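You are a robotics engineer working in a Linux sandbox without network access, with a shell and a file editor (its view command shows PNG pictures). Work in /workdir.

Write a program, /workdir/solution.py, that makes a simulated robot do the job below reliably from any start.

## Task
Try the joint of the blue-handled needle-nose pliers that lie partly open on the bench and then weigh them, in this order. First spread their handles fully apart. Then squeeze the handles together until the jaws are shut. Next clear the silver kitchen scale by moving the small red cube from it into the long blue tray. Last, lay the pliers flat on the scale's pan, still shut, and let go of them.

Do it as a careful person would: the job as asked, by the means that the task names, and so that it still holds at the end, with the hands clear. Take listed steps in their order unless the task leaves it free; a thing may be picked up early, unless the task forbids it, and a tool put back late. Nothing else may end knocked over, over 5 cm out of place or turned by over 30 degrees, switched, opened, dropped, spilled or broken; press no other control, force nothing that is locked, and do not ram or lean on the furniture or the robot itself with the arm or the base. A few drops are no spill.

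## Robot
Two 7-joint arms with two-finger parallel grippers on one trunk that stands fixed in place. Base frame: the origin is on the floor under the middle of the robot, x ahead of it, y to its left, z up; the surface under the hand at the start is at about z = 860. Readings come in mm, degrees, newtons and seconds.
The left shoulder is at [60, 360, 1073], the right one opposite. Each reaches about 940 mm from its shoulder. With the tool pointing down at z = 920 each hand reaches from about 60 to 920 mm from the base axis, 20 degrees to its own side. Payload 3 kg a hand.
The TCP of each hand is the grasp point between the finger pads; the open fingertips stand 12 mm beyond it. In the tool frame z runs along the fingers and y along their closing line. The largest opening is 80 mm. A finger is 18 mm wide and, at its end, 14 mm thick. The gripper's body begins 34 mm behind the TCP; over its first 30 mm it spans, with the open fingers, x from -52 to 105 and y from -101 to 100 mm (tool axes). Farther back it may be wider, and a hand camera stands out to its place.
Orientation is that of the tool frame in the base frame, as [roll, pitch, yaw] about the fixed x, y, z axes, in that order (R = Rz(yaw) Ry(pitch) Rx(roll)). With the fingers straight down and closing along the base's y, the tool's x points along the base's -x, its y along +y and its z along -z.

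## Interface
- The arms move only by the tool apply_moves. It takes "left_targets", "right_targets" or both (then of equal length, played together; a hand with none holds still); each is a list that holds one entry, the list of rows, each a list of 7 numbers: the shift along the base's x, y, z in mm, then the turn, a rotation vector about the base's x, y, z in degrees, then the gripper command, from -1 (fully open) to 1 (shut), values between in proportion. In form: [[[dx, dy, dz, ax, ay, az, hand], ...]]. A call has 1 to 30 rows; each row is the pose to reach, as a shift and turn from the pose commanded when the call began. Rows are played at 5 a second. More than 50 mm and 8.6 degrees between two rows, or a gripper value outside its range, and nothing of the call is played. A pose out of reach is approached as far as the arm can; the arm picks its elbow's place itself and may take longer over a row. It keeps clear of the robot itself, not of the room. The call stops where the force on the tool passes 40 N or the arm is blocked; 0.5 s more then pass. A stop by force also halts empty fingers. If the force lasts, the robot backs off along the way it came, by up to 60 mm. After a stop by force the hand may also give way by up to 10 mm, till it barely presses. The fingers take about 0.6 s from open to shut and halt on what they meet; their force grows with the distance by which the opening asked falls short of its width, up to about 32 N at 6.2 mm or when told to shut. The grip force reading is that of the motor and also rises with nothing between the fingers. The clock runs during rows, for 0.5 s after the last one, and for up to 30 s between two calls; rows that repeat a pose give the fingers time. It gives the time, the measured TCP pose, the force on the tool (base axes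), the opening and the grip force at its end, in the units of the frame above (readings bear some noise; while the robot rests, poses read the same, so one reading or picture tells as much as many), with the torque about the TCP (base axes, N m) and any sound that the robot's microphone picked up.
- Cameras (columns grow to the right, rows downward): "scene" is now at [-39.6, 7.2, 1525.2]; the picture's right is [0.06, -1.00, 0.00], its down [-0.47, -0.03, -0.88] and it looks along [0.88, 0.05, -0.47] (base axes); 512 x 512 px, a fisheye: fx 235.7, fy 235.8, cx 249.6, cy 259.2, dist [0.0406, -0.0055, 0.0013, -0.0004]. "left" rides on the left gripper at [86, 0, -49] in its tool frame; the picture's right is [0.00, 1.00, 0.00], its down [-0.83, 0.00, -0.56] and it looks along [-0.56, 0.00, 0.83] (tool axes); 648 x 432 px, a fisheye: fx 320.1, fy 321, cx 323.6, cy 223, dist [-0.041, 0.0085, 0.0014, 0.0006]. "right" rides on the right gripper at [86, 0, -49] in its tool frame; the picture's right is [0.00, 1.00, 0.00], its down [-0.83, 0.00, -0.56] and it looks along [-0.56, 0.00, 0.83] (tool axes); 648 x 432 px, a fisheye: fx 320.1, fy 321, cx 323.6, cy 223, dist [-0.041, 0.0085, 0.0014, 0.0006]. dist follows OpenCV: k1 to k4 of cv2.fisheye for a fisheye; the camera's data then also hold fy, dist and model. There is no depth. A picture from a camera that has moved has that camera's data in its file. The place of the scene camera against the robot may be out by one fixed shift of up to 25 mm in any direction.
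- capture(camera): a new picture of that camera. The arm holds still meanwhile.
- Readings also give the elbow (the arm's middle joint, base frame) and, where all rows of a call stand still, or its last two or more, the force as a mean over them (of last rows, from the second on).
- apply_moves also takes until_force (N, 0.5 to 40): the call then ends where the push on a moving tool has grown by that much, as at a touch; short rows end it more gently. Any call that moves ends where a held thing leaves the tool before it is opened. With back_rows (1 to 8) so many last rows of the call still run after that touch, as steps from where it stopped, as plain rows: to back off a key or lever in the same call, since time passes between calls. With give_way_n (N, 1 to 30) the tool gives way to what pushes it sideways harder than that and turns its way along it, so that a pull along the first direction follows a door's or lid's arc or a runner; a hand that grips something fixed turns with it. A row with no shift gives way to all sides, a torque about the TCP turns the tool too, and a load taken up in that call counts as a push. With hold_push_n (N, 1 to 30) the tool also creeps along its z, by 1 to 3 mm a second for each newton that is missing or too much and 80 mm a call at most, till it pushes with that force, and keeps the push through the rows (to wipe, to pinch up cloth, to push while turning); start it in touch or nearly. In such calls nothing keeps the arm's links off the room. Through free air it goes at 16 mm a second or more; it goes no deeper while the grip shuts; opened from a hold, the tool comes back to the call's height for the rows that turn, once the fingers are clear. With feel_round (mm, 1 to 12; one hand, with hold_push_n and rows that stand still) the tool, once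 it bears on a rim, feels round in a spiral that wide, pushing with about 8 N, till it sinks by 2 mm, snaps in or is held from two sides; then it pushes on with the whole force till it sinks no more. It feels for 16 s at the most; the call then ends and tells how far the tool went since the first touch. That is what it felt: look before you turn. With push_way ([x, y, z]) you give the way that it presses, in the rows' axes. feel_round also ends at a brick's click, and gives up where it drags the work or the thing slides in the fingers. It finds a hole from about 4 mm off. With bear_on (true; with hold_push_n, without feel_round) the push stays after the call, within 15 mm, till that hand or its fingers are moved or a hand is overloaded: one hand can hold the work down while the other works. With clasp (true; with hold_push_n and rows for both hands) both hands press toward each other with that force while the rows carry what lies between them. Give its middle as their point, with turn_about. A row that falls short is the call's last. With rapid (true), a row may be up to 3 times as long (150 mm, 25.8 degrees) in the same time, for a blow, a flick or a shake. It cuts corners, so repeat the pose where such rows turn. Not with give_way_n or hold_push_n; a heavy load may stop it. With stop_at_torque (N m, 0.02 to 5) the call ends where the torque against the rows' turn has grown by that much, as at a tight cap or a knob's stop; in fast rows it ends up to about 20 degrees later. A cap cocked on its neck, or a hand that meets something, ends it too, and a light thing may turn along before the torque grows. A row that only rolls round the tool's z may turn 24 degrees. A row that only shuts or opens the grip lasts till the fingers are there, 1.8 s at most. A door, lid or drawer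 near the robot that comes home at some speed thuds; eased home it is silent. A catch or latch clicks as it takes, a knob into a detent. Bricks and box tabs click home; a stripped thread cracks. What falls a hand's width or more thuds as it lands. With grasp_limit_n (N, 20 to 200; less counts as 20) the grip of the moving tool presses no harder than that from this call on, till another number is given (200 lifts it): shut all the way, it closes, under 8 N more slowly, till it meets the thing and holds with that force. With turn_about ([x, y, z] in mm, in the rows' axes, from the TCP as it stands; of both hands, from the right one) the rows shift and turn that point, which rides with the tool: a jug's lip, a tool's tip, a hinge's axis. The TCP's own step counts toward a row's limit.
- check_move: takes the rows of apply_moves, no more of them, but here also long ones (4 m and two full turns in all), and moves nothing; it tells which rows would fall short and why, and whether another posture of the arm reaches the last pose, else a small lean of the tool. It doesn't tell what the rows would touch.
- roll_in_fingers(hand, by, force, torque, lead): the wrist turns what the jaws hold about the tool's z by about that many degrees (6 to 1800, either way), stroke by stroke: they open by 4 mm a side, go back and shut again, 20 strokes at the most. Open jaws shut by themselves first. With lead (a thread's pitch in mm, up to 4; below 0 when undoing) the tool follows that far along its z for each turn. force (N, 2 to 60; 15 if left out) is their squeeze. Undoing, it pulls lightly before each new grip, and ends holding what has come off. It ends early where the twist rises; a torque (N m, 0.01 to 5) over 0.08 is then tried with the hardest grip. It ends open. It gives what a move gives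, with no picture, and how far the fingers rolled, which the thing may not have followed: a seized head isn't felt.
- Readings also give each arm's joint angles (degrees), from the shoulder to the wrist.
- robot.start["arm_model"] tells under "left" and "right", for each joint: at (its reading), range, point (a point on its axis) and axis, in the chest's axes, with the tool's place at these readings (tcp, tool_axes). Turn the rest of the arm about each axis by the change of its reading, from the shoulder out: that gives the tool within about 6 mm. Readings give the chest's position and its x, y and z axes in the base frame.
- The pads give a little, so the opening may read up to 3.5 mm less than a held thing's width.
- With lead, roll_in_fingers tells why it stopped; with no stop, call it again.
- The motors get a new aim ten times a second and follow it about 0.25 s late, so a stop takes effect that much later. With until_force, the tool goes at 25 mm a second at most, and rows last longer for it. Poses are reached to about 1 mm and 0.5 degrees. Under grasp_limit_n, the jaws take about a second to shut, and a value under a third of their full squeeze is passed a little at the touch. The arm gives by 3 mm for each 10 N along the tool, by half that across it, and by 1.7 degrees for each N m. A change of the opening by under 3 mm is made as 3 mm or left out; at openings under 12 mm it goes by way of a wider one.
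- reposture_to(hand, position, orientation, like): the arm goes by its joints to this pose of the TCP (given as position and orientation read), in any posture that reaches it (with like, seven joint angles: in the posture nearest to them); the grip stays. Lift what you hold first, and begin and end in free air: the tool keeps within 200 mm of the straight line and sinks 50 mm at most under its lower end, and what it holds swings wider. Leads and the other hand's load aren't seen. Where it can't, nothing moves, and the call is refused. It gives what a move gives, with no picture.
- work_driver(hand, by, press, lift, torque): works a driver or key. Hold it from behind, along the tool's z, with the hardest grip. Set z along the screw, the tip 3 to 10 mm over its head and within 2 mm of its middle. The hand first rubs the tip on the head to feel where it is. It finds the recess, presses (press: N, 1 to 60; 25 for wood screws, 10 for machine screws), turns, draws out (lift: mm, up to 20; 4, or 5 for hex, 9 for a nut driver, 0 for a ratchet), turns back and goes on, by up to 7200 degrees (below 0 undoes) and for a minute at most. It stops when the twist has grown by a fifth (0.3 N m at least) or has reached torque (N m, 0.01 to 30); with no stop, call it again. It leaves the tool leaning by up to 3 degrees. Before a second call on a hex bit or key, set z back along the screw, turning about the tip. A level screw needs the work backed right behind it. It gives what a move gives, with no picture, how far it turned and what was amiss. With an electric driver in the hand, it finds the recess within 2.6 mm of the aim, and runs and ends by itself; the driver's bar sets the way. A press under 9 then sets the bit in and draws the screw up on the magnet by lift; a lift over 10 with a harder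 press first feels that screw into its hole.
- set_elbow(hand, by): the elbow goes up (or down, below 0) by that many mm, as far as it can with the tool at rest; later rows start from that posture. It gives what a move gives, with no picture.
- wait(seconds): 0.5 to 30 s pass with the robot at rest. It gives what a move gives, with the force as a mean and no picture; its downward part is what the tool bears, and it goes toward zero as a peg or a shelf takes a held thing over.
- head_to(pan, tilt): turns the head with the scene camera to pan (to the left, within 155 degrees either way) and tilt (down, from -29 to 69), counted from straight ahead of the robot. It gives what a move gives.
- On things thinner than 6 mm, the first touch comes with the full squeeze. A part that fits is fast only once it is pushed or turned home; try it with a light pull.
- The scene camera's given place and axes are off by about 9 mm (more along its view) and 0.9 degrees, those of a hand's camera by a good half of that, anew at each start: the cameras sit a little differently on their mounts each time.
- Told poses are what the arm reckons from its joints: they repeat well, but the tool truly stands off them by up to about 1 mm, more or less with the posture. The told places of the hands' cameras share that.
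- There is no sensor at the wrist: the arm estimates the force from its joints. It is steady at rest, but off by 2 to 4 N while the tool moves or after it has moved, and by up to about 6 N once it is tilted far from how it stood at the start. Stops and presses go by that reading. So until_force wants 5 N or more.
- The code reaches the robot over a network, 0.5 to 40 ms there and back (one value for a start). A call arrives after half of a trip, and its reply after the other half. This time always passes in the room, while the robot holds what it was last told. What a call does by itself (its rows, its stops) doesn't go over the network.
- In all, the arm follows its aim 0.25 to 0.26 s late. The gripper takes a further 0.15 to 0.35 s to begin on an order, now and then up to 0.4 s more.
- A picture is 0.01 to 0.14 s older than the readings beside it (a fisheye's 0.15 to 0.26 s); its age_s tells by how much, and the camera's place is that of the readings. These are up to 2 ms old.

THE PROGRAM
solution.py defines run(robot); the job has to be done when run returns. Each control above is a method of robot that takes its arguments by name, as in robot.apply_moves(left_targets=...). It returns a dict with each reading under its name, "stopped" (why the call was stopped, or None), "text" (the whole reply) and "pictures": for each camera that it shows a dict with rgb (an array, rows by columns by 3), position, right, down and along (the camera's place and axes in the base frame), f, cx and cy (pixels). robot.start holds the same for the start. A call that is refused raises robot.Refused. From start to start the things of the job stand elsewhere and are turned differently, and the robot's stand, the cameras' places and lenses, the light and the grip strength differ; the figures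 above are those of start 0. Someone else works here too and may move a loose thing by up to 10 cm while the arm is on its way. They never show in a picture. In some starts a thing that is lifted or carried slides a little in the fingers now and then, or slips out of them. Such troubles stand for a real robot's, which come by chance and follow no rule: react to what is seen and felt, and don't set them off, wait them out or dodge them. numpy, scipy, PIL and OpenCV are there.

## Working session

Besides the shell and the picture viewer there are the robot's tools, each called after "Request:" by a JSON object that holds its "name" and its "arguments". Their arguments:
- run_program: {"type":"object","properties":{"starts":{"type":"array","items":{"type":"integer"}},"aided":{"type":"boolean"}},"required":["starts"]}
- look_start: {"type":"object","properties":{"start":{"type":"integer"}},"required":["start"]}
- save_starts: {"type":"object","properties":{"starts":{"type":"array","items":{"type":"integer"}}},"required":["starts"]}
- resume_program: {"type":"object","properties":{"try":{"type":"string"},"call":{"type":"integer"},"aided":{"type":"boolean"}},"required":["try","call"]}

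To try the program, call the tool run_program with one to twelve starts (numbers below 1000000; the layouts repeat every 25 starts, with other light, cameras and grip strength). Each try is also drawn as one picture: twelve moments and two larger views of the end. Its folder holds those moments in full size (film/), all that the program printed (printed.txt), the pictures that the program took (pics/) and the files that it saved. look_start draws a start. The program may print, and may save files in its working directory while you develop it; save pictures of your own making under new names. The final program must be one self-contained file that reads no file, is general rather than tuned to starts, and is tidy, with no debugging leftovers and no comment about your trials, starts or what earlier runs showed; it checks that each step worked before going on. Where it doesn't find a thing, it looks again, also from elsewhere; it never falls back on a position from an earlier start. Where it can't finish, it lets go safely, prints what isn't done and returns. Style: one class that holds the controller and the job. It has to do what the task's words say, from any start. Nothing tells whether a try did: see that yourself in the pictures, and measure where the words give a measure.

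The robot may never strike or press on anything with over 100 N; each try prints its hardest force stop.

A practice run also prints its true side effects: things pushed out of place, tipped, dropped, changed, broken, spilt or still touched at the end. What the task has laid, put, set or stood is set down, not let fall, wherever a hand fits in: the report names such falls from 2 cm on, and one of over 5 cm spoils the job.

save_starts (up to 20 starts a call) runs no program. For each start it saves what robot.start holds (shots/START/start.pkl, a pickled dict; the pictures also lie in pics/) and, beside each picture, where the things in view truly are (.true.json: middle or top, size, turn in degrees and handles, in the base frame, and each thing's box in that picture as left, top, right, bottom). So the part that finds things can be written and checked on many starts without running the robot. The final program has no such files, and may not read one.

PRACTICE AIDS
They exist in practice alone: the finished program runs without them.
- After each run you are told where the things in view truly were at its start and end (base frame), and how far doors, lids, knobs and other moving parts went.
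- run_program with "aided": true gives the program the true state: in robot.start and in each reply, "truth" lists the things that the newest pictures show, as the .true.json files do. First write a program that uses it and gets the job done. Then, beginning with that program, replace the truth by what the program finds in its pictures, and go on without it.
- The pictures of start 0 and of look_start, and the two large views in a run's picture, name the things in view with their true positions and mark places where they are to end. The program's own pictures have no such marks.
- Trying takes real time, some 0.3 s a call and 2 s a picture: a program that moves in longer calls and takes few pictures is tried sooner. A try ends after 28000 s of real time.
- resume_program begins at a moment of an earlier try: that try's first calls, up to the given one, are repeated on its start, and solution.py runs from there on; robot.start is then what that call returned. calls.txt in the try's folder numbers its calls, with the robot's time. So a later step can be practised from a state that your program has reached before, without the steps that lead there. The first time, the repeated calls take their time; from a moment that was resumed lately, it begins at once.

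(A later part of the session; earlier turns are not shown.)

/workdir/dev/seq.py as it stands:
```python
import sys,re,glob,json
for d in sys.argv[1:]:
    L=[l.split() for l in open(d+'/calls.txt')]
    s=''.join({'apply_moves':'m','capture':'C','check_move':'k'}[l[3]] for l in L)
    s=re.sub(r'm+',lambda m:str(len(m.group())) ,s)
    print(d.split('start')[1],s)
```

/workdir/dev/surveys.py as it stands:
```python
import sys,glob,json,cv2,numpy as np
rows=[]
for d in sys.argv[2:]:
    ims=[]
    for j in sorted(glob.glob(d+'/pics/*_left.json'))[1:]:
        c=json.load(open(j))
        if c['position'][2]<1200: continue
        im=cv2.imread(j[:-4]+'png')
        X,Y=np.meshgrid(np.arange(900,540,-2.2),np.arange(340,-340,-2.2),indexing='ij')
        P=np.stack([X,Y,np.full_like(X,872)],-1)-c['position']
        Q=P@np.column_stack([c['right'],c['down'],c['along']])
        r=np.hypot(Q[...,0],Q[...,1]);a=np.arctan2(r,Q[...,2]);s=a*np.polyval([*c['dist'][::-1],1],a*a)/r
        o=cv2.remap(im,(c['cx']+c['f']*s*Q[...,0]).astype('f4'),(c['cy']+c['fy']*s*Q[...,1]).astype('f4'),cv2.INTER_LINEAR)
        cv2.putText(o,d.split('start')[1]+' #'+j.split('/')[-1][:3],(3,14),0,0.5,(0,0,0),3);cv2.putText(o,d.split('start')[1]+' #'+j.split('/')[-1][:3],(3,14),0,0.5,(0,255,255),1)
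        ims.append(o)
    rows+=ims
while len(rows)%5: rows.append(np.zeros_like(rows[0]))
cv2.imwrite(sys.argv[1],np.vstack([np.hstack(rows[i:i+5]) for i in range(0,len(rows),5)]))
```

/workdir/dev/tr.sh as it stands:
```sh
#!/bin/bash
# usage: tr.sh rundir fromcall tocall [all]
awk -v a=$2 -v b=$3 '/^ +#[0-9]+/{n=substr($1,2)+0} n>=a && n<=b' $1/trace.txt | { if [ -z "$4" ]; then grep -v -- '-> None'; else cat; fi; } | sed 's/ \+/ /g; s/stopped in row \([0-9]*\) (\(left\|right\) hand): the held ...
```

Request:
{"name": "run_program", "arguments": {"starts": [103,106], "aided": true}}

```text
start 103: the program ran to its end; ended at 201 s after 150 calls; force stops 0; side effects: none; picture: runs/023_start103/film.png
truly, at the start (base frame, mm): pliers handle middle [719.0, -83.0, 865.0], turned to 11.6 degrees (shut 0.0, open 30.0); test cube middle [755.0, 71.0, 893.0], turned 136.0 degrees; parts tray top [720.0, -215.0, 863.0], turned 180.0 degrees; needle-nose pliers middle [705.0, -52.0, 865.0], turned 13.0 degrees; kitchen scale pan top [700.0, 112.0, 878.0], turned 180.0 degrees; kitchen scale tare button middle [645.0, 216.0, 879.0], slid to -0.0 (shut 0.0, open 2.0); parts tray middle [720.0, -215.0, 872.0], turned 180.0 degrees; kitchen scale middle [700.0, 130.0, 869.0], turned 180.0 degrees; failed print middle [830.0, -381.0, 871.0], turned 180.0 degrees; failed print middle [850.0, -100.0, 871.0], turned 180.0 degrees; dryer dial middle [891.0, -300.0, 887.0], turned to -50.0 degrees (shut -50.0, open 50.0); hex driver middle [829.0, 330.0, 866.0], turned 180.0 degrees; fresh desiccant sachet middle [830.0, -490.0, 868.0]
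truly, at the end (base frame, mm): pliers handle middle [713.0, 107.0, 883.0], turned to 0.0 degrees (shut 0.0, open 30.0); test cube middle [656.0, -215.0, 879.0], turned 107.0 degrees; parts tray top [720.0, -215.0, 863.0], turned 180.0 degrees; needle-nose pliers middle [688.0, 117.0, 883.0], turned 45.0 degrees; kitchen scale pan top [700.0, 112.0, 878.0], turned 180.0 degrees; exhaust switch middle [637.0, -729.0, 1174.0], turned to -12.0 degrees (shut -12.0, open 12.0); kitchen scale middle [700.0, 130.0, 869.0], turned 180.0 degrees; kitchen scale tare button middle [645.0, 216.0, 879.0], slid to -0.0 (shut 0.0, open 2.0); failed print middle [850.0, -100.0, 871.0], turned 180.0 degrees; parts tray middle [720.0, -215.0, 872.0], turned 180.0 degrees; meter dial middle [464.0, -855.0, 1038.0], turned to 0.0 degrees (shut -60.0, open 60.0)
truly, parts that move: pliers handle turns from 0 (shut) to 30 (open) degrees: 11.6 at the start, -0 to 30 on the way, 0 at the end; kitchen scale tare button slides from 0 (shut) to 2 (open) mm: -0 at the start, -0 to -0 on the way, -0 at the end; dryer dial turns from -50 (shut) to 50 (open) degrees: -50 at the start, -50 to -50 on the way, -50 at the end; exhaust switch turns from -12 (shut) to 12 (open) degrees: -12 at the start, -12 to -12 on the way, -12 at the end; meter dial turns from -60 (shut) to 60 (open) degrees: 0 at the start, 0 to 0 on the way, 0 at the end; top tool cabinet drawer slides from 0 (shut) to 375 (open) mm: 0 at the start, 0 to 0 on the way, 0 at the end; dryer lid turns from 0 (shut) to 100 (open) degrees: -0 at the start, -0 to -0 on the way, -0 at the end; second tool cabinet drawer slides from 0 (shut) to 375 (open) mm: 0 at the start, 0 to 0 on the way, 0 at the end
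  back_off False 17
  spread_handles False 17
  ! 34 the held thing left the tool; 
  move_pliers_aside None 42
  spread_handles True 58
  squeeze_handles True 85
  weigh_pliers True 148

start 106: the program ran to its end; ended at 161 s after 117 calls; force stops 0; side effects: none; picture: runs/023_start106/film.png
truly, at the start (base frame, mm): pliers handle middle [659.0, -35.0, 865.0], turned to 11.6 degrees (shut 0.0, open 30.0); test cube middle [778.0, 238.0, 893.0], turned 166.0 degrees; parts tray top [770.0, -165.0, 863.0], turned 180.0 degrees; needle-nose pliers middle [663.0, -2.0, 865.0], turned -18.0 degrees; kitchen scale pan top [750.0, 162.0, 878.0], turned 180.0 degrees; parts tray middle [770.0, -165.0, 872.0], turned 180.0 degrees; kitchen scale tare button middle [695.0, 266.0, 879.0], slid to -0.0 (shut 0.0, open 2.0); kitchen scale middle [750.0, 180.0, 869.0], turned 180.0 degrees; failed print middle [880.0, -331.0, 871.0], turned 180.0 degrees; dryer dial middle [941.0, -250.0, 887.0], turned to -50.0 degrees (shut -50.0, open 50.0); failed print middle [900.0, -50.0, 871.0], turned 180.0 degrees; fresh desiccant sachet middle [880.0, -440.0, 868.0]
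truly, at the end (base frame, mm): pliers handle middle [770.0, 158.0, 883.0], turned to 0.0 degrees (shut 0.0, open 30.0); test cube middle [709.0, -164.0, 879.0], turned 106.0 degrees; parts tray top [770.0, -165.0, 863.0], turned 180.0 degrees; needle-nose pliers middle [746.0, 170.0, 883.0], turned 43.0 degrees; kitchen scale pan top [751.0, 161.0, 878.0], turned -180.0 degrees; kitchen scale middle [750.0, 179.0, 869.0], turned -180.0 degrees; parts tray middle [770.0, -165.0, 872.0], turned 180.0 degrees; meter dial middle [514.0, -805.0, 1038.0], turned to 0.0 degrees (shut -60.0, open 60.0); kitchen scale tare button middle [695.0, 265.0, 879.0], slid to -0.0 (shut 0.0, open 2.0); failed print middle [900.0, -50.0, 871.0], turned 180.0 degrees; multimeter middle [514.0, -826.0, 1022.0], turned 178.0 degrees; plain carton middle [529.0, -817.0, 971.0], turned -140.0 degrees
truly, parts that move: pliers handle turns from 0 (shut) to 30 (open) degrees: 11.6 at the start, -0 to 30 on the way, 0 at the end; kitchen scale tare button slides from 0 (shut) to 2 (open) mm: -0 at the start, -0 to -0 on the way, -0 at the end; dryer dial turns from -50 (shut) to 50 (open) degrees: -50 at the start, -50 to -50 on the way, -50 at the end; exhaust switch turns from -12 (shut) to 12 (open) degrees: -12 at the start, -12 to -12 on the way, -12 at the end; meter dial turns from -60 (shut) to 60 (open) degrees: 0 at the start, 0 to 0 on the way, 0 at the end; top tool cabinet drawer slides from 0 (shut) to 375 (open) mm: 0 at the start, 0 to 0 on the way, 0 at the end; dryer start button slides from 0 (shut) to 3 (open) mm: -0 at the start, -0 to -0 on the way, -0 at the end; second tool cabinet drawer slides from 0 (shut) to 375 (open) mm: 0 at the start, 0 to 0 on the way, 0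 at the end
  spread_handles True 23
  squeeze_handles True 50
  weigh_pliers True 115
```

```bash
cd /workdir && cp dev/final_v5.py solution.py; for s in 103 106; do echo == $s; grep -o "#[0-9]* .* S\[.*" runs/023_start$s/trace.txt | sed 's/ t.* S\[/ S[/' | awk '{k=$0; sub(/^#[0-9]+ /,"",k); if(k!=p) print; p=k}'; done
```

```text
== 103
#1 S[700. 130. 860.  90.] B[645.0, 216.0, 879.0]
== 106
#1 S[750. 180. 860.  90.] B[695.0, 266.0, 879.0]
#110 S[ 750.  179.  860. -270.] B[695.0, 265.0, 879.0]
```

```bash
cd /workdir && dev/tr.sh runs/023_start106 88 113 | sed 's/ C\[.*S\[/ S[/'; echo; dev/tr.sh runs/023_start103 138 146 | sed 's/ C\[.*S\[/ S[/'
```

```text
 #88 t123.2 4r [631.9 -4.7 934.0] [179.8 0.1 -22.2] F[2.4 0.1 0.0] op36.8 gf0.1 P[628 -5 860 -22 -0 0 0] S[750 180 860 90] B[695.0 266.0 879.0]
 #89 t125.9 11r [631.3 -5.4 904.4] [179.8 0.1 -22.2] F[1.7 0.3 1.1] op36.8 gf0.2 P[628 -5 860 -22 -0 0 0] S[750 180 860 90] B[695.0 266.0 879.0]
 gone pliers False 0.88/1.00
 #91 t128.8 12r [631.6 -5.6 874.4] [179.9 -0.2 -21.8] F[1.6 1.2 0.9] op36.8 gf0.1 P[628 -5 860 -22 -0 0 0] S[750 180 860 90] B[695.0 266.0 879.0]
 #92 t131.4 8r [631.6 -5.6 874.4] [179.9 -0.1 -21.8] F[1.8 1.3 0.9] op14.7 gf18.7 P[630 -5 860 -22 -0 0 0] S[750 180 860 90] B[695.0 266.0 879.0]
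 #93 t132.5 3r [631.6 -5.6 874.4] [179.9 -0.1 -21.8] F[1.6 1.2 0.9] op14.7 gf18.6 P[630 -5 860 -22 -0 0 0] S[750 180 860 90] B[695.0 266.0 879.0]
 #94 t133.8 4r [630.8 -5.3 906.8] [179.9 -0.1 -21.8] F[1.6 1.0 -2.2] op14.7 gf19.3 P[630 -5 892 -22 -0 0 0] S[750 180 860 90] B[695.0 266.0 879.0]
 held [ 629.8 -3.9 893.2 -382.2 0.6 -0.3 -0.4] exp [ 627.1 -3.8 893.3 -381.8 0.2 -0 -0 ] true [630 -5 892 -22 -0 0 0] sag 0.7 0.78/1.00
 #96 t135.2 4r [647.8 19.1 907.5] [-179.7 -0.3 -11.8] F[0.2 -0.5 -1.9] op14.7 gf18.5 P[647 19 893 -12 -0 0 0] S[750 180 860 90] B[695.0 266.0 879.0]
 held [ 646 20.2 893.6 -372.2 0.7 -0.1 0.1] exp [ 643.9 19.9 894 -371.8 0.2 -0 -0 ] true [646 19 893 -12 -0 0 0] sag 0.6 0.78/1.00
 #98 t136.9 5r [664.0 42.8 907.0] [-179.8 0.5 -0.5] F[1.8 -0.5 -1.4] op14.7 gf18.4 P[663 43 892 0 -0 1 0] S[750 180 860 90] B[695.0 266.0 879.0]
 held [ 662.1 43.6 893.2 -361 0.3 -0.4 1.8] exp [ 660 42.8 893.5 -360.5 0.2 -0 -0 ] true [663 43 892 0 -0 1 0] sag 1.9 0.79/1.00
 #100 t138.5 5r [679.9 66.8 907.7] [179.8 -0.4 10.4] F[0.3 -0.4 -0.9] op14.7 gf18.6 P[679 67 893 10 -0 0 0] S[750 180 860 90] B[695.0 266.0 879.0]
 held [ 678.3 67 894.6 -350.1 0.6 -0 1.1] exp [ 676 66.1 894.2 -349.6 0.2 -0 -0 ] true [679 67 893 10 -0 0 0] sag 0.2 0.79/1.00
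 #102 t139.9 4r [695.7 91.2 906.6] [179.8 0.2 20.4] F[0.5 0.2 -1.7] op14.7 gf18.7 P[694 91 892 20 -0 0 0] S[750 180 860 90] B[695.0 266.0 879.0]
 held [ 695.3 91.7 894.5 -340 0.4 -1.1 1 ] exp [ 692 89.8 893.1 -339.6 0.2 -0 -0 ] true [694 91 892 20 -0 0 0] sag 1.0 0.79/1.00
 #104 t141.6 5r [711.7 115.4 907.4] [-179.8 0.1 31.8] F[0.7 -1.0 -1.4] op14.7 gf18.3 P[711 115 893 32 -0 0 0] S[750 180 860 90] B[695.0 266.0 879.0]
 held [ 711.3 115.3 895.4 -328.6 0.7 -1.5 1.3] exp [ 708.3 113.3 893.9 -328.2 0.2 -0 -0 ] true [711 115 893 32 -0 0 0] sag 1.9 0.79/1.00
 #106 t144.0 5r [728.8 139.7 907.3] [-179.9 0.0 42.2] F[0.4 -0.2 -0.7] op14.7 gf18.7 P[728 139 893 42 -0 0 0] S[750 180 860 90] B[695.0 266.0 879.0]
 held [ 728.3 139.7 895 -318.3 0.8 -1.5 1.4] exp [ 725.8 137 893.8 -317.8 0.2 -0 -0 ] true [728 139 893 42 -0 0 0] sag 2.2 0.78/1.00
 gone scale False 0.15/0.95
 #109 t146.0 7r [729.8 140.2 892.2] [179.9 -0.3 42.5] F[3.5 0.6 3.5] op14.7 gf18.9 P[729 140 878 42 -0 0 0] S[750 180 860 90] B[695.0 266.0 879.0]
> release []
 #110 t147.9 6r [729.2 140.9 890.9] [-180.0 -0.2 42.5] F[2.7 2.1 2.0] op28.7 gf0.1 P[729 139 878 43 0 0 0] S[ 750 179 860 -270] B[695.0 265.0 879.0]
 #111 t150.8 8r [728.4 138.9 960.1] [-180.0 -0.2 42.5] F[2.7 0.9 -1.8] op28.7 gf0.0 P[729 139 878 43 0 0 0] S[ 750 179 860 -270] B[695.0 265.0 879.0]
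> survey []
 #112 t155.5 21r [639.8 0.4 1200.6] [180.0 0.3 -179.9] F[0.3 0.9 -1.3] op80.1 gf0.0 P[729 139 878 43 0 0 0] S[ 750 179 860 -270] B[695.0 265.0 879.0]
 scale 1 True [751.4 179 860.8 89.2] err [ 1.4 0 0.8 -0.8] 0.85/1.00
 tray 1 True [ 768.1 -164 860.8 -0.7] err [-1.9 1 0.8 -0.7] 0.95/1.00
 pliers 1 True [ 732.3 139.1 878.8 -317.6 0.6 0 -0 ] err [ 3.3 0.1 0.8 -0.6 0.6 0 -0 ] 1.00/1.00
 cube 1 True [ 707.5 -163.6 863.8 -75 ] err [-1.5 0.4 -0.2 -1 ] 1.00/1.00
> look_at ['pliers']

 #139 t184.6 4r [673.2 87.8 906.8] [-180.0 0.0 45.3] F[0.1 -0.4 -0.3] op14.3 gf40.0 P[672 87 892 45 -0 0 0] S[700 130 860 90] B[645.0 216.0 879.0]
 held [ 673.5 87.6 895.7 -314.9 1.6 -1.3 3.6] exp [ 670.4 85 893.3 -314.7 0.8 -0 -0 ] true [672 87 892 45 -0 0 0] sag 1.9 0.74/1.00
 gone scale False 0.17/0.90
 #142 t186.9 7r [673.4 87.5 892.5] [-180.0 0.0 45.3] F[-2.1 -0.7 1.4] op14.3 gf40.2 TOUCH@7 P[672 86 878 45 -0 0 0] S[700 130 860 90] B[645.0 216.0 879.0]
> release []
 #143 t188.6 6r [673.5 87.7 892.4] [-180.0 0.0 45.3] F[-2.2 -0.3 1.5] op28.3 gf0.1 P[672 86 878 45 0 0 0] S[700 130 860 90] B[645.0 216.0 879.0]
 #144 t190.8 8r [673.3 87.7 962.7] [179.9 0.0 45.3] F[-0.9 0.5 -0.8] op28.3 gf0.1 P[672 86 878 45 0 0 0] S[700 130 860 90] B[645.0 216.0 879.0]
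> survey []
 #145 t195.5 21r [640.2 -0.2 1199.8] [-179.9 0.1 -179.7] F[-0.9 -0.6 1.0] op79.4 gf0.1 P[672 86 878 45 0 0 0] S[700 130 860 90] B[645.0 216.0 879.0]
 scale 1 True [697 129.6 860.5 90.5] err [-3 -0.4 0.5 0.5] 0.89/0.96
 tray 1 True [ 719.6 -211.8 860.5 0.2] err [-0.4 3.2 0.5 0.2] 0.95/1.00
 pliers 1 True [ 670.5 86.5 878.5 -314.7 0.4 0 -0 ] err [-1.5 0.5 0.5 0.3 0.4 0 -0 ] 1.00/0.97
 cube 1 True [ 655.7 -214.7 863.5 -73.5] err [-0.3 0.3 -0.5 -0.5] 1.00/1.00
> look_at ['pliers']
```

```bash
cd /workdir && md5sum solution.py dev/final_v5.py
```

```text
3fcce7e1355d290aa075b5e403cd2ba2  solution.py
3fcce7e1355d290aa075b5e403cd2ba2  dev/final_v5.py
```

Request:
{"name": "run_program", "arguments": {"starts": [112,113,114,115,116,117,118,119]}}

```text
start 112: the program ran to its end; ended at 218 s after 160 calls; force stops 0; side effects: none; picture: runs/024_start112/film.png
truly, at the start (base frame, mm): pliers handle middle [670.0, 42.0, 865.0], turned to 11.6 degrees (shut 0.0, open 30.0); test cube middle [793.0, 148.0, 893.0], turned -133.0 degrees; parts tray top [711.0, -197.0, 863.0], turned -120.0 degrees; needle-nose pliers middle [677.0, 9.0, 865.0], turned -180.0 degrees; kitchen scale pan top [750.0, 212.0, 878.0], turned 180.0 degrees; parts tray middle [711.0, -197.0, 872.0], turned -120.0 degrees; kitchen scale tare button middle [695.0, 316.0, 879.0], slid to -0.0 (shut 0.0, open 2.0); kitchen scale middle [750.0, 230.0, 869.0], turned 180.0 degrees; failed print middle [880.0, -281.0, 871.0], turned 180.0 degrees; exhaust switch middle [687.0, -629.0, 1174.0], turned to -12.0 degrees (shut -12.0, open 12.0); fresh desiccant sachet middle [880.0, -390.0, 868.0]; dryer dial middle [941.0, -200.0, 887.0], turned to -50.0 degrees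 (shut -50.0, open 50.0); dryer start button middle [969.0, -370.0, 912.0], slid to -0.0 (shut 0.0, open 3.0)
truly, at the end (base frame, mm): pliers handle middle [750.0, 228.0, 883.0], turned to 0.0 degrees (shut 0.0, open 30.0); test cube middle [739.0, -145.0, 879.0], turned -130.0 degrees; parts tray top [711.0, -197.0, 863.0], turned -120.0 degrees; needle-nose pliers middle [740.0, 203.0, 883.0], turned 135.0 degrees; kitchen scale pan top [751.0, 212.0, 878.0], turned -180.0 degrees; meter dial middle [514.0, -755.0, 1038.0], turned to 0.0 degrees (shut -60.0, open 60.0); multimeter middle [514.0, -776.0, 1022.0], turned 178.0 degrees; parts tray middle [711.0, -197.0, 872.0], turned -120.0 degrees; plain carton middle [529.0, -767.0, 971.0], turned -140.0 degrees; stickered carton middle [498.0, -747.0, 929.0], turned -173.0 degrees; kitchen scale middle [751.0, 230.0, 869.0], turned -180.0 degrees; failed print middle [900.0, 0.0, 871.0], turned 180.0 degrees; quick start booklet middle [447.0, -779.0, 906.0], turned -168.0 degrees
truly, parts that move: pliers handle turns from 0 (shut) to 30 (open) degrees: 11.6 at the start, 0 to 30 on the way, 0 at the end; kitchen scale tare button slides from 0 (shut) to 2 (open) mm: -0 at the start, -0 to -0 on the way, -0 at the end; exhaust switch turns from -12 (shut) to 12 (open) degrees: -12 at the start, -12 to -12 on the way, -12 at the end; dryer dial turns from -50 (shut) to 50 (open) degrees: -50 at the start, -50 to -50 on the way, -50 at the end; dryer start button slides from 0 (shut) to 3 (open) mm: -0 at the start, -0 to -0 on the way, -0 at the end; meter dial turns from -60 (shut) to 60 (open) degrees: 0 at the start, 0 to 0 on the way, 0 at the end; top tool cabinet drawer slides from 0 (shut) to 375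 (open) mm: 0 at the start, 0 to 0 on the way, 0 at the end
Done: spread the handles fully apart
Done: squeeze the handles shut
Done: move the cube into the tray
Done: lay the shut pliers on the pan
Done: leave the cube in the tray and the pliers on the pan

start 113: the program ran to its end; ended at 156 s after 113 calls; force stops 0; side effects: none; picture: runs/024_start113/film.png
truly, at the start (base frame, mm): pliers handle middle [734.0, -70.0, 865.0], turned to 11.6 degrees (shut 0.0, open 30.0); test cube middle [691.0, 139.0, 893.0], turned -92.0 degrees; parts tray top [721.0, -226.0, 863.0], turned 12.0 degrees; needle-nose pliers middle [728.0, -36.0, 865.0], turned -2.0 degrees; kitchen scale pan top [750.0, 112.0, 878.0], turned -180.0 degrees; parts tray middle [721.0, -226.0, 872.0], turned 12.0 degrees; kitchen scale tare button middle [695.0, 216.0, 879.0], slid to -0.0 (shut 0.0, open 2.0); kitchen scale middle [750.0, 130.0, 869.0], turned -180.0 degrees; failed print middle [881.0, -380.0, 871.0], turned -180.0 degrees; dryer dial middle [941.0, -300.0, 887.0], turned to -50.0 degrees (shut -50.0, open 50.0); hex driver middle [878.0, 330.0, 866.0], turned 180.0 degrees; failed print middle [900.0, -100.0, 871.0], turned 180.0 degrees; fresh desiccant sachet middle [880.0, -490.0, 868.0]; ball bearing middle [880.0, 430.0, 863.0], turned -180.0 degrees; dryer start button middle [969.0, -470.0, 912.0], slid to -0.0 (shut 0.0, open 3.0); ball bearing middle [880.0, 470.0, 863.0], turned -180.0 degrees
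truly, at the end (base frame, mm): pliers handle middle [763.0, 111.0, 883.0], turned to 0.0 degrees (shut 0.0, open 30.0); test cube middle [630.0, -244.0, 879.0], turned -151.0 degrees; parts tray top [721.0, -226.0, 863.0], turned 12.0 degrees; needle-nose pliers middle [738.0, 120.0, 883.0], turned 46.0 degrees; kitchen scale pan top [750.0, 112.0, 878.0], turned -180.0 degrees; kitchen scale middle [750.0, 130.0, 869.0], turned -180.0 degrees; exhaust switch middle [687.0, -729.0, 1174.0], turned to -12.0 degrees (shut -12.0, open 12.0); kitchen scale tare button middle [695.0, 216.0, 879.0], slid to -0.0 (shut 0.0, open 2.0); parts tray middle [721.0, -226.0, 872.0], turned 12.0 degrees; failed print middle [900.0, -100.0, 871.0], turned 180.0 degrees; meter dial middle [514.0, -855.0, 1038.0], turned to 0.0 degrees (shut -60.0, open 60.0)
truly, parts that move: pliers handle turns from 0 (shut) to 30 (open) degrees: 11.6 at the start, -0 to 30 on the way, 0 at the end; kitchen scale tare button slides from 0 (shut) to 2 (open) mm: -0 at the start, -0 to -0 on the way, -0 at the end; dryer dial turns from -50 (shut) to 50 (open) degrees: -50 at the start, -50 to -50 on the way, -50 at the end; dryer start button slides from 0 (shut) to 3 (open) mm: -0 at the start, -0 to -0 on the way, -0 at the end; top tool cabinet drawer slides from 0 (shut) to 375 (open) mm: 0 at the start, 0 to 0 on the way, 0 at the end; meter dial turns from -60 (shut) to 60 (open) degrees: 0 at the start, 0 to 0 on the way, 0 at the end; second tool cabinet drawer slides from 0 (shut) to 375 (open) mm: 0 at the start, 0 to 0 on the way, 0 at the end; exhaust switch turns from -12 (shut) to 12 (open) degrees: -12 at the start, -12 to -12 on the way, -12 at the end
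Done: spread the handles fully apart
Done: squeeze the handles shut
Done: move the cube into the tray
Done: lay the shut pliers on the pan
Done: leave the cube in the tray and the pliers on the pan

start 114: the program ran to its end; ended at 155 s after 114 calls; force stops 0; side effects: none; picture: runs/024_start114/film.png
truly, at the start (base frame, mm): pliers handle middle [616.0, -59.0, 865.0], turned to 11.6 degrees (shut 0.0, open 30.0); test cube middle [633.0, 95.0, 893.0], turned -9.0 degrees; parts tray top [710.0, -281.0, 863.0], turned -89.0 degrees; needle-nose pliers middle [595.0, -33.0, 865.0], turned 29.0 degrees; kitchen scale pan top [700.0, 162.0, 878.0], turned -180.0 degrees; kitchen scale tare button middle [645.0, 266.0, 879.0], slid to -0.0 (shut 0.0, open 2.0); kitchen scale middle [700.0, 180.0, 869.0], turned -180.0 degrees; parts tray middle [710.0, -281.0, 872.0], turned -89.0 degrees
truly, at the end (base frame, mm): pliers handle middle [713.0, 160.0, 883.0], turned to 0.0 degrees (shut 0.0, open 30.0); test cube middle [706.0, -189.0, 879.0], turned -38.0 degrees; parts tray top [710.0, -281.0, 863.0], turned -89.0 degrees; needle-nose pliers middle [688.0, 170.0, 883.0], turned 45.0 degrees; kitchen scale pan top [700.0, 162.0, 878.0], turned -180.0 degrees; exhaust switch middle [637.0, -679.0, 1174.0], turned to -12.0 degrees (shut -12.0, open 12.0); kitchen scale middle [700.0, 180.0, 869.0], turned -180.0 degrees; failed print middle [850.0, -50.0, 871.0], turned 180.0 degrees; meter dial middle [464.0, -805.0, 1038.0], turned to 0.0 degrees (shut -60.0, open 60.0); kitchen scale tare button middle [645.0, 266.0, 879.0], slid to -0.0 (shut 0.0, open 2.0); multimeter middle [465.0, -826.0, 1022.0], turned 178.0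 degrees; plain carton middle [479.0, -817.0, 971.0], turned -140.0 degrees; parts tray middle [710.0, -281.0, 872.0], turned -89.0 degrees; stickered carton middle [448.0, -797.0, 929.0], turned -173.0 degrees
truly, parts that move: pliers handle turns from 0 (shut) to 30 (open) degrees: 11.6 at the start, -0 to 30 on the way, 0 at the end; kitchen scale tare button slides from 0 (shut) to 2 (open) mm: -0 at the start, -0 to -0 on the way, -0 at the end; meter dial turns from -60 (shut) to 60 (open) degrees: 0 at the start, 0 to 0 on the way, 0 at the end; dryer dial turns from -50 (shut) to 50 (open) degrees: -50 at the start, -50 to -50 on the way, -50 at the end; top tool cabinet drawer slides from 0 (shut) to 375 (open) mm: 0 at the start, 0 to 0 on the way, 0 at the end; dryer start button slides from 0 (shut) to 3 (open) mm: -0 at the start, -0 to -0 on the way, -0 at the end; dryer lid turns from 0 (shut) to 100 (open) degrees: -0 at the start, -0 to -0 on the way, -0 at the end; exhaust switch turns from -12 (shut) to 12 (open) degrees: -12 at the start, -12 to -12 on the way, -12 at the end
Done: spread the handles fully apart
Done: squeeze the handles shut
Done: move the cube into the tray
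Done: lay the shut pliers on the pan
Done: leave the cube in the tray and the pliers on the pan

start 115: the program ran to its end; ended at 161 s after 117 calls; force stops 0; side effects: none; picture: runs/024_start115/film.png
truly, at the start (base frame, mm): pliers handle middle [640.0, -3.0, 865.0], turned to 11.6 degrees (shut 0.0, open 30.0); test cube middle [798.0, 175.0, 893.0], turned -96.0 degrees; parts tray top [711.0, -188.0, 863.0], turned -15.0 degrees; needle-nose pliers middle [649.0, -35.0, 865.0], turned -175.0 degrees; kitchen scale pan top [750.0, 162.0, 878.0], turned 180.0 degrees; kitchen scale tare button middle [695.0, 266.0, 879.0], slid to -0.0 (shut 0.0, open 2.0); kitchen scale middle [750.0, 180.0, 869.0], turned 180.0 degrees; parts tray middle [711.0, -188.0, 872.0], turned -15.0 degrees; hex driver middle [879.0, 380.0, 866.0], turned 180.0 degrees; ball bearing middle [880.0, 480.0, 863.0], turned 180.0 degrees; ball bearing middle [880.0, 520.0, 863.0], turned 180.0 degrees
truly, at the end (base frame, mm): pliers handle middle [753.0, 177.0, 883.0], turned to 0.0 degrees (shut 0.0, open 30.0); test cube middle [682.0, -178.0, 879.0], turned -127.0 degrees; parts tray top [711.0, -188.0, 863.0], turned -15.0 degrees; needle-nose pliers middle [743.0, 153.0, 883.0], turned 135.0 degrees; kitchen scale pan top [750.0, 162.0, 878.0], turned 180.0 degrees; parts tray middle [711.0, -188.0, 872.0], turned -15.0 degrees; kitchen scale middle [750.0, 180.0, 869.0], turned 180.0 degrees; meter dial middle [514.0, -805.0, 1038.0], turned to 0.0 degrees (shut -60.0, open 60.0); kitchen scale tare button middle [695.0, 266.0, 879.0], slid to -0.0 (shut 0.0, open 2.0); failed print middle [900.0, -50.0, 871.0], turned 180.0 degrees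; multimeter middle [514.0, -826.0, 1022.0], turned 178.0 degrees; plain carton middle [529.0, -817.0, 971.0], turned -140.0 degrees
truly, parts that move: pliers handle turns from 0 (shut) to 30 (open) degrees: 11.6 at the start, 0 to 30 on the way, 0 at the end; kitchen scale tare button slides from 0 (shut) to 2 (open) mm: -0 at the start, -0 to -0 on the way, -0 at the end; meter dial turns from -60 (shut) to 60 (open) degrees: 0 at the start, 0 to 0 on the way, 0 at the end; dryer dial turns from -50 (shut) to 50 (open) degrees: -50 at the start, -50 to -50 on the way, -50 at the end; top tool cabinet drawer slides from 0 (shut) to 375 (open) mm: 0 at the start, 0 to 0 on the way, 0 at the end; dryer start button slides from 0 (shut) to 3 (open) mm: -0 at the start, -0 to -0 on the way, -0 at the end; second tool cabinet drawer slides from 0 (shut) to 375 (open) mm: 0 at the start, 0 to 0 on the way, 0 at the end
Done: spread the handles fully apart
Done: squeeze the handles shut
Done: move the cube into the tray
Done: lay the shut pliers on the pan
Done: leave the cube in the tray and the pliers on the pan

start 116: the program ran to its end; ended at 178 s after 137 calls; force stops 0; side effects: none; picture: runs/024_start116/film.png
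truly, at the start (base frame, mm): pliers handle middle [655.0, 31.0, 865.0], turned to 11.6 degrees (shut 0.0, open 30.0); test cube middle [682.0, 85.0, 893.0], turned 141.0 degrees; parts tray top [720.0, -165.0, 863.0], turned 180.0 degrees; needle-nose pliers middle [647.0, -2.0, 865.0], turned 155.0 degrees; kitchen scale pan top [700.0, 162.0, 878.0], turned 180.0 degrees; parts tray middle [720.0, -165.0, 872.0], turned 180.0 degrees; kitchen scale tare button middle [645.0, 266.0, 879.0], slid to -0.0 (shut 0.0, open 2.0); kitchen scale middle [700.0, 180.0, 869.0], turned 180.0 degrees; failed print middle [830.0, -331.0, 871.0], turned 180.0 degrees; failed print middle [850.0, -50.0, 871.0], turned 180.0 degrees; dryer dial middle [891.0, -250.0, 887.0], turned to -50.0 degrees (shut -50.0, open 50.0); fresh desiccant sachet middle [830.0, -440.0, 868.0]; hex driver middle [829.0, 380.0, 866.0], turned 180.0 degrees
truly, at the end (base frame, mm): pliers handle middle [705.0, 175.0, 883.0], turned to 0.0 degrees (shut 0.0, open 30.0); test cube middle [658.0, -166.0, 879.0], turned 111.0 degrees; parts tray top [720.0, -165.0, 863.0], turned 180.0 degrees; needle-nose pliers middle [695.0, 150.0, 883.0], turned 135.0 degrees; kitchen scale pan top [700.0, 162.0, 878.0], turned 180.0 degrees; exhaust switch middle [637.0, -679.0, 1174.0], turned to -12.0 degrees (shut -12.0, open 12.0); kitchen scale middle [700.0, 180.0, 869.0], turned 180.0 degrees; parts tray middle [720.0, -165.0, 872.0], turned 180.0 degrees; failed print middle [850.0, -50.0, 871.0], turned 180.0 degrees; meter dial middle [464.0, -805.0, 1038.0], turned to 0.0 degrees (shut -60.0, open 60.0); kitchen scale tare button middle [645.0, 266.0, 879.0], slid to -0.0 (shut 0.0, open 2.0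); multimeter middle [464.0, -826.0, 1022.0], turned 178.0 degrees; plain carton middle [479.0, -817.0, 971.0], turned -140.0 degrees; stickered carton middle [448.0, -797.0, 929.0], turned -173.0 degrees
truly, parts that move: pliers handle turns from 0 (shut) to 30 (open) degrees: 11.6 at the start, -0 to 30 on the way, 0 at the end; kitchen scale tare button slides from 0 (shut) to 2 (open) mm: -0 at the start, -0 to -0 on the way, -0 at the end; dryer dial turns from -50 (shut) to 50 (open) degrees: -50 at the start, -50 to -50 on the way, -50 at the end; exhaust switch turns from -12 (shut) to 12 (open) degrees: -12 at the start, -12 to -12 on the way, -12 at the end; meter dial turns from -60 (shut) to 60 (open) degrees: 0 at the start, 0 to 0 on the way, 0 at the end; top tool cabinet drawer slides from 0 (shut) to 375 (open) mm: 0 at the start, 0 to 0 on the way, 0 at the end; dryer start button slides from 0 (shut) to 3 (open) mm: -0 at the start, -0 to -0 on the way, -0 at the end; second tool cabinet drawer slides from 0 (shut) to 375 (open) mm: 0 at the start, 0 to 0 on the way, 0 at the end
Done: spread the handles fully apart
Done: squeeze the handles shut
Done: move the cube into the tray
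Done: lay the shut pliers on the pan
Done: leave the cube in the tray and the pliers on the pan

start 117: the program ran to its end; ended at 194 s after 135 calls; force stops 0; side effects: none; picture: runs/024_start117/film.png
truly, at the start (base frame, mm): pliers handle middle [790.0, -6.0, 865.0], turned to 11.6 degrees (shut 0.0, open 30.0); test cube middle [755.0, 155.0, 893.0], turned 66.0 degrees; parts tray top [820.0, -165.0, 863.0], turned -180.0 degrees; needle-nose pliers middle [819.0, -22.0, 865.0], turned -130.0 degrees; kitchen scale pan top [800.0, 162.0, 878.0], turned 180.0 degrees; kitchen scale tare button middle [745.0, 266.0, 879.0], slid to -0.0 (shut 0.0, open 2.0); kitchen scale middle [800.0, 180.0, 869.0], turned 180.0 degrees
truly, at the end (base frame, mm): pliers handle middle [782.0, 165.0, 883.0], turned to 0.0 degrees (shut 0.0, open 30.0); test cube middle [728.0, -166.0, 879.0], turned 35.0 degrees; parts tray top [820.0, -165.0, 863.0], turned -180.0 degrees; needle-nose pliers middle [806.0, 155.0, 883.0], turned -135.0 degrees; kitchen scale pan top [800.0, 162.0, 878.0], turned 180.0 degrees; kitchen scale middle [800.0, 180.0, 869.0], turned 180.0 degrees; parts tray middle [820.0, -165.0, 872.0], turned -180.0 degrees; meter dial middle [564.0, -805.0, 1038.0], turned to 0.0 degrees (shut -60.0, open 60.0); kitchen scale tare button middle [745.0, 266.0, 879.0], slid to -0.0 (shut 0.0, open 2.0); multimeter middle [565.0, -826.0, 1022.0], turned 178.0 degrees
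truly, parts that move: pliers handle turns from 0 (shut) to 30 (open) degrees: 11.6 at the start, -0 to 30 on the way, 0 at the end; kitchen scale tare button slides from 0 (shut) to 2 (open) mm: -0 at the start, -0 to -0 on the way, -0 at the end; meter dial turns from -60 (shut) to 60 (open) degrees: 0 at the start, 0 to 0 on the way, 0 at the end; dryer dial turns from -50 (shut) to 50 (open) degrees: -50 at the start, -50 to -50 on the way, -50 at the end; top tool cabinet drawer slides from 0 (shut) to 375 (open) mm: 0 at the start, 0 to 0 on the way, 0 at the end; second tool cabinet drawer slides from 0 (shut) to 375 (open) mm: 0 at the start, 0 to 0 on the way, 0 at the end; dryer start button slides from 0 (shut) to 3 (open) mm: -0 at the start, -0 to -0 on the way, -0 at the end
Done: spread the handles fully apart
Done: squeeze the handles shut
Done: move the cube into the tray
Done: lay the shut pliers on the pan
Done: leave the cube in the tray and the pliers on the pan

start 118: the program ran to its end; ended at 152 s after 115 calls; force stops 0; side effects: none; picture: runs/024_start118/film.png
truly, at the start (base frame, mm): pliers handle middle [659.0, -57.0, 865.0], turned to 11.6 degrees (shut 0.0, open 30.0); test cube middle [730.0, 65.0, 893.0], turned 161.0 degrees; parts tray top [770.0, -215.0, 863.0], turned 180.0 degrees; needle-nose pliers middle [689.0, -73.0, 865.0], turned -131.0 degrees; kitchen scale pan top [750.0, 112.0, 878.0], turned 180.0 degrees; kitchen scale tare button middle [695.0, 216.0, 879.0], slid to -0.0 (shut 0.0, open 2.0); kitchen scale middle [750.0, 130.0, 869.0], turned 180.0 degrees; parts tray middle [770.0, -215.0, 872.0], turned 180.0 degrees; hex driver middle [879.0, 330.0, 866.0], turned 180.0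 degrees; ball bearing middle [880.0, 430.0, 863.0], turned 180.0 degrees; failed print middle [880.0, -381.0, 871.0], turned 180.0 degrees; ball bearing middle [880.0, 470.0, 863.0], turned 180.0 degrees
truly, at the end (base frame, mm): pliers handle middle [732.0, 117.0, 883.0], turned to 0.0 degrees (shut 0.0, open 30.0); test cube middle [682.0, -216.0, 879.0], turned 130.0 degrees; parts tray top [770.0, -215.0, 863.0], turned 180.0 degrees; needle-nose pliers middle [756.0, 107.0, 883.0], turned -135.0 degrees; kitchen scale pan top [750.0, 112.0, 878.0], turned 180.0 degrees; kitchen scale middle [750.0, 130.0, 869.0], turned 180.0 degrees; exhaust switch middle [687.0, -729.0, 1174.0], turned to -12.0 degrees (shut -12.0, open 12.0); kitchen scale tare button middle [695.0, 216.0, 879.0], slid to -0.0 (shut 0.0, open 2.0); parts tray middle [770.0, -215.0, 872.0], turned 180.0 degrees; failed print middle [900.0, -100.0, 871.0], turned 180.0 degrees; meter dial middle [514.0, -855.0, 1038.0], turned to 0.0 degrees (shut -60.0, open 60.0)
truly, parts that move: pliers handle turns from 0 (shut) to 30 (open) degrees: 11.6 at the start, -0 to 30 on the way, 0 at the end; kitchen scale tare button slides from 0 (shut) to 2 (open) mm: -0 at the start, -0 to -0 on the way, -0 at the end; exhaust switch turns from -12 (shut) to 12 (open) degrees: -12 at the start, -12 to -12 on the way, -12 at the end; meter dial turns from -60 (shut) to 60 (open) degrees: 0 at the start, 0 to 0 on the way, 0 at the end; dryer dial turns from -50 (shut) to 50 (open) degrees: -50 at the start, -50 to -50 on the way, -50 at the end; top tool cabinet drawer slides from 0 (shut) to 375 (open) mm: 0 at the start, 0 to 0 on the way, 0 at the end; second tool cabinet drawer slides from 0 (shut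) to 375 (open) mm: 0 at the start, 0 to 0 on the way, 0 at the end; dryer start button slides from 0 (shut) to 3 (open) mm: -0 at the start, -0 to -0 on the way, -0 at the end
Done: spread the handles fully apart
Done: squeeze the handles shut
Done: move the cube into the tray
Done: lay the shut pliers on the pan
Done: leave the cube in the tray and the pliers on the pan

start 119: the program ran to its end; ended at 151 s after 114 calls; force stops 0; side effects: none; picture: runs/024_start119/film.png
truly, at the start (base frame, mm): pliers handle middle [714.0, -32.0, 865.0], turned to 11.6 degrees (shut 0.0, open 30.0); test cube middle [694.0, 106.0, 893.0], turned 173.0 degrees; parts tray top [669.0, -261.0, 863.0], turned 110.0 degrees; needle-nose pliers middle [696.0, -3.0, 865.0], turned 20.0 degrees; kitchen scale pan top [750.0, 162.0, 878.0], turned 180.0 degrees; parts tray middle [669.0, -261.0, 872.0], turned 110.0 degrees; kitchen scale tare button middle [695.0, 266.0, 879.0], slid to -0.0 (shut 0.0, open 2.0); kitchen scale middle [750.0, 180.0, 869.0], turned 180.0 degrees
truly, at the end (base frame, mm): pliers handle middle [767.0, 161.0, 883.0], turned to 0.0 degrees (shut 0.0, open 30.0); test cube middle [636.0, -174.0, 879.0], turned 172.0 degrees; parts tray top [669.0, -261.0, 863.0], turned 110.0 degrees; needle-nose pliers middle [743.0, 171.0, 883.0], turned 46.0 degrees; kitchen scale pan top [751.0, 161.0, 878.0], turned -180.0 degrees; kitchen scale middle [750.0, 179.0, 869.0], turned -180.0 degrees; meter dial middle [514.0, -805.0, 1038.0], turned to 0.0 degrees (shut -60.0, open 60.0); kitchen scale tare button middle [695.0, 265.0, 879.0], slid to -0.0 (shut 0.0, open 2.0); failed print middle [900.0, -50.0, 871.0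], turned 180.0 degrees; parts tray middle [669.0, -261.0, 872.0], turned 110.0 degrees; multimeter middle [514.0, -826.0, 1022.0], turned 178.0 degrees; plain carton middle [529.0, -817.0, 971.0], turned -140.0 degrees
truly, parts that move: pliers handle turns from 0 (shut) to 30 (open) degrees: 11.6 at the start, -0 to 30 on the way, 0 at the end; kitchen scale tare button slides from 0 (shut) to 2 (open) mm: -0 at the start, -0 to -0 on the way, -0 at the end; exhaust switch turns from -12 (shut) to 12 (open) degrees: -12 at the start, -12 to -12 on the way, -12 at the end; meter dial turns from -60 (shut) to 60 (open) degrees: 0 at the start, 0 to 0 on the way, 0 at the end; dryer dial turns from -50 (shut) to 50 (open) degrees: -50 at the start, -50 to -50 on the way, -50 at the end; top tool cabinet drawer slides from 0 (shut) to 375 (open) mm: 0 at the start, 0 to 0 on the way, 0 at the end; dryer start button slides from 0 (shut) to 3 (open) mm: -0 at the start, -0 to -0 on the way, -0 at the end; second tool cabinet drawer slides from 0 (shut) to 375 (open) mm: 0 at the start, 0 to 0 on the way, 0 at the end
Done: spread the handles fully apart
Done: squeeze the handles shut
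Done: move the cube into the tray
Done: lay the shut pliers on the pan
Done: leave the cube in the tray and the pliers on the pan
```

```bash
cd /workdir && python3 dev/seq.py runs/024_start1* && python3 dev/surveys.py dev/sheet2.png runs/024_start112 runs/024_start116 runs/024_start117 && md5sum solution.py dev/final_v5.py && cmp solution.py runs/024_start119/solution.py && echo same
```

```text
112 2C1C1Ck1Ck2C8Ck1Ck2C5Ck1Ck2C6C1Ck1Ck2C8C1Ck1Ck2C12C1Ck1C1C1Ck1Ck2C11C5C1Ck1Ck2C4C1C1C1C1C1C1CC4C1C1C
113 2C1C1Ck1Ck2C8Ck1Ck2C5Ck1Ck2C6C1Ck1Ck2C15C5C1Ck1Ck2C4C1C1C1C1CC4C1C1C
114 2C1C1Ck1Ck2C8Ck1Ck2C5Ck1Ck2C6C1Ck1Ck2C12C5C1Ck1Ck2C4C1C1C1C1C1C1CC4C1C1C
115 2C1C1Ck1Ck2C8Ck1Ck2C5Ck1Ck2C6C1Ck1Ck2C14C5C1Ck1Ck2C4C1C1C1C1C1C2CC4C1C1C
116 2C1C1Ck1Ck2C4C1C1C4C1Ck1Ck2C8Ck1Ck2C5Ck1Ck2C6C1Ck1Ck2C12C5C1Ck1Ck2C4C1C1C1C1C1C1CC4C1C1C
117 2C1C1Ck1Ck2C4C1C2C4C1Ck1Ck2C8Ck1Ck2C5Ck1Ck2C6C1Ck1Ck2C13C5C1Ck1Ck2C4C1C1C1C1CC4C1C1C
118 2C1C1Ck1Ck2C8Ck1Ck2C5Ck1Ck2C6C1Ck1Ck2C13C5C1Ck1Ck2C4C1C1C1C1C1C1CC4C1C1C
119 2C1C1Ck1Ck2C8Ck1Ck2C5Ck1Ck2C6C1Ck1Ck2C12C5C1Ck1Ck2C4C1C1C1C1C1C1CC4C1C1C
3fcce7e1355d290aa075b5e403cd2ba2  solution.py
3fcce7e1355d290aa075b5e403cd2ba2  dev/final_v5.py
same
```

View /workdir/dev/sheet2.png

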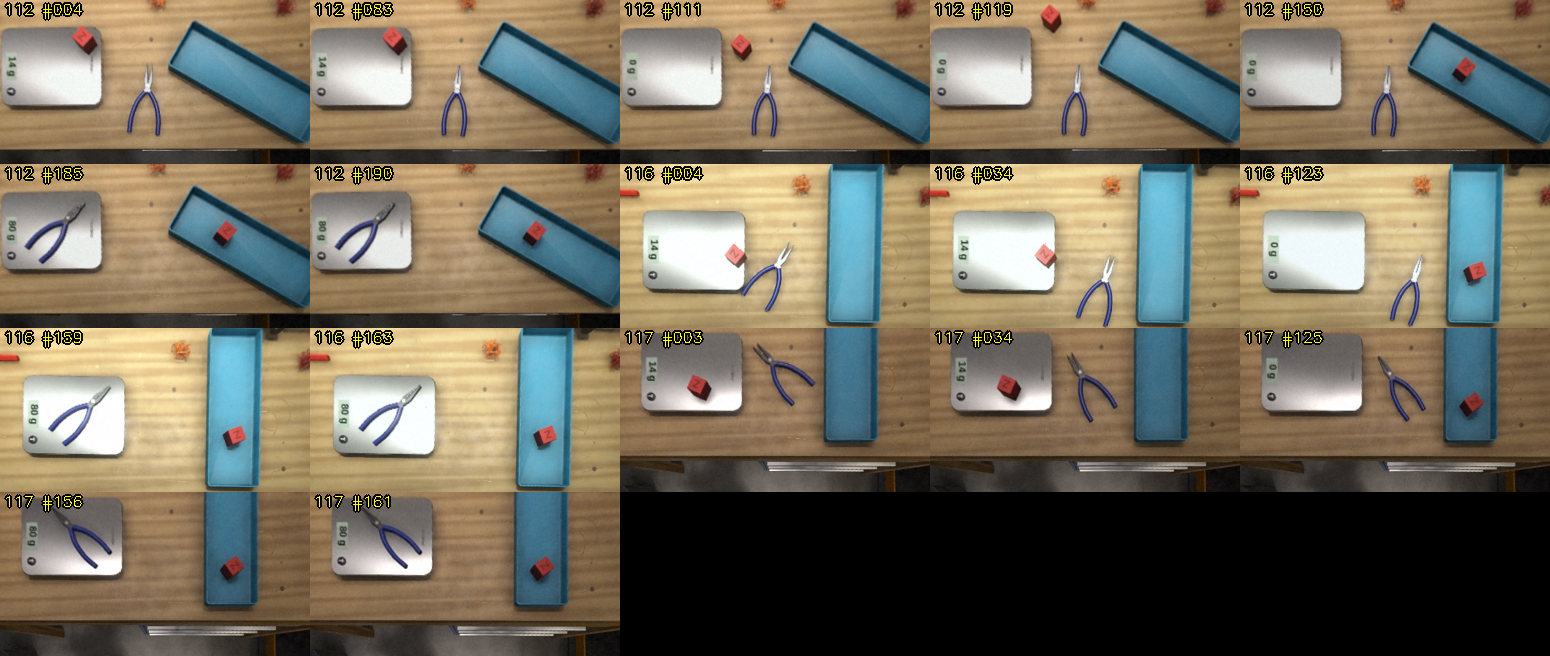

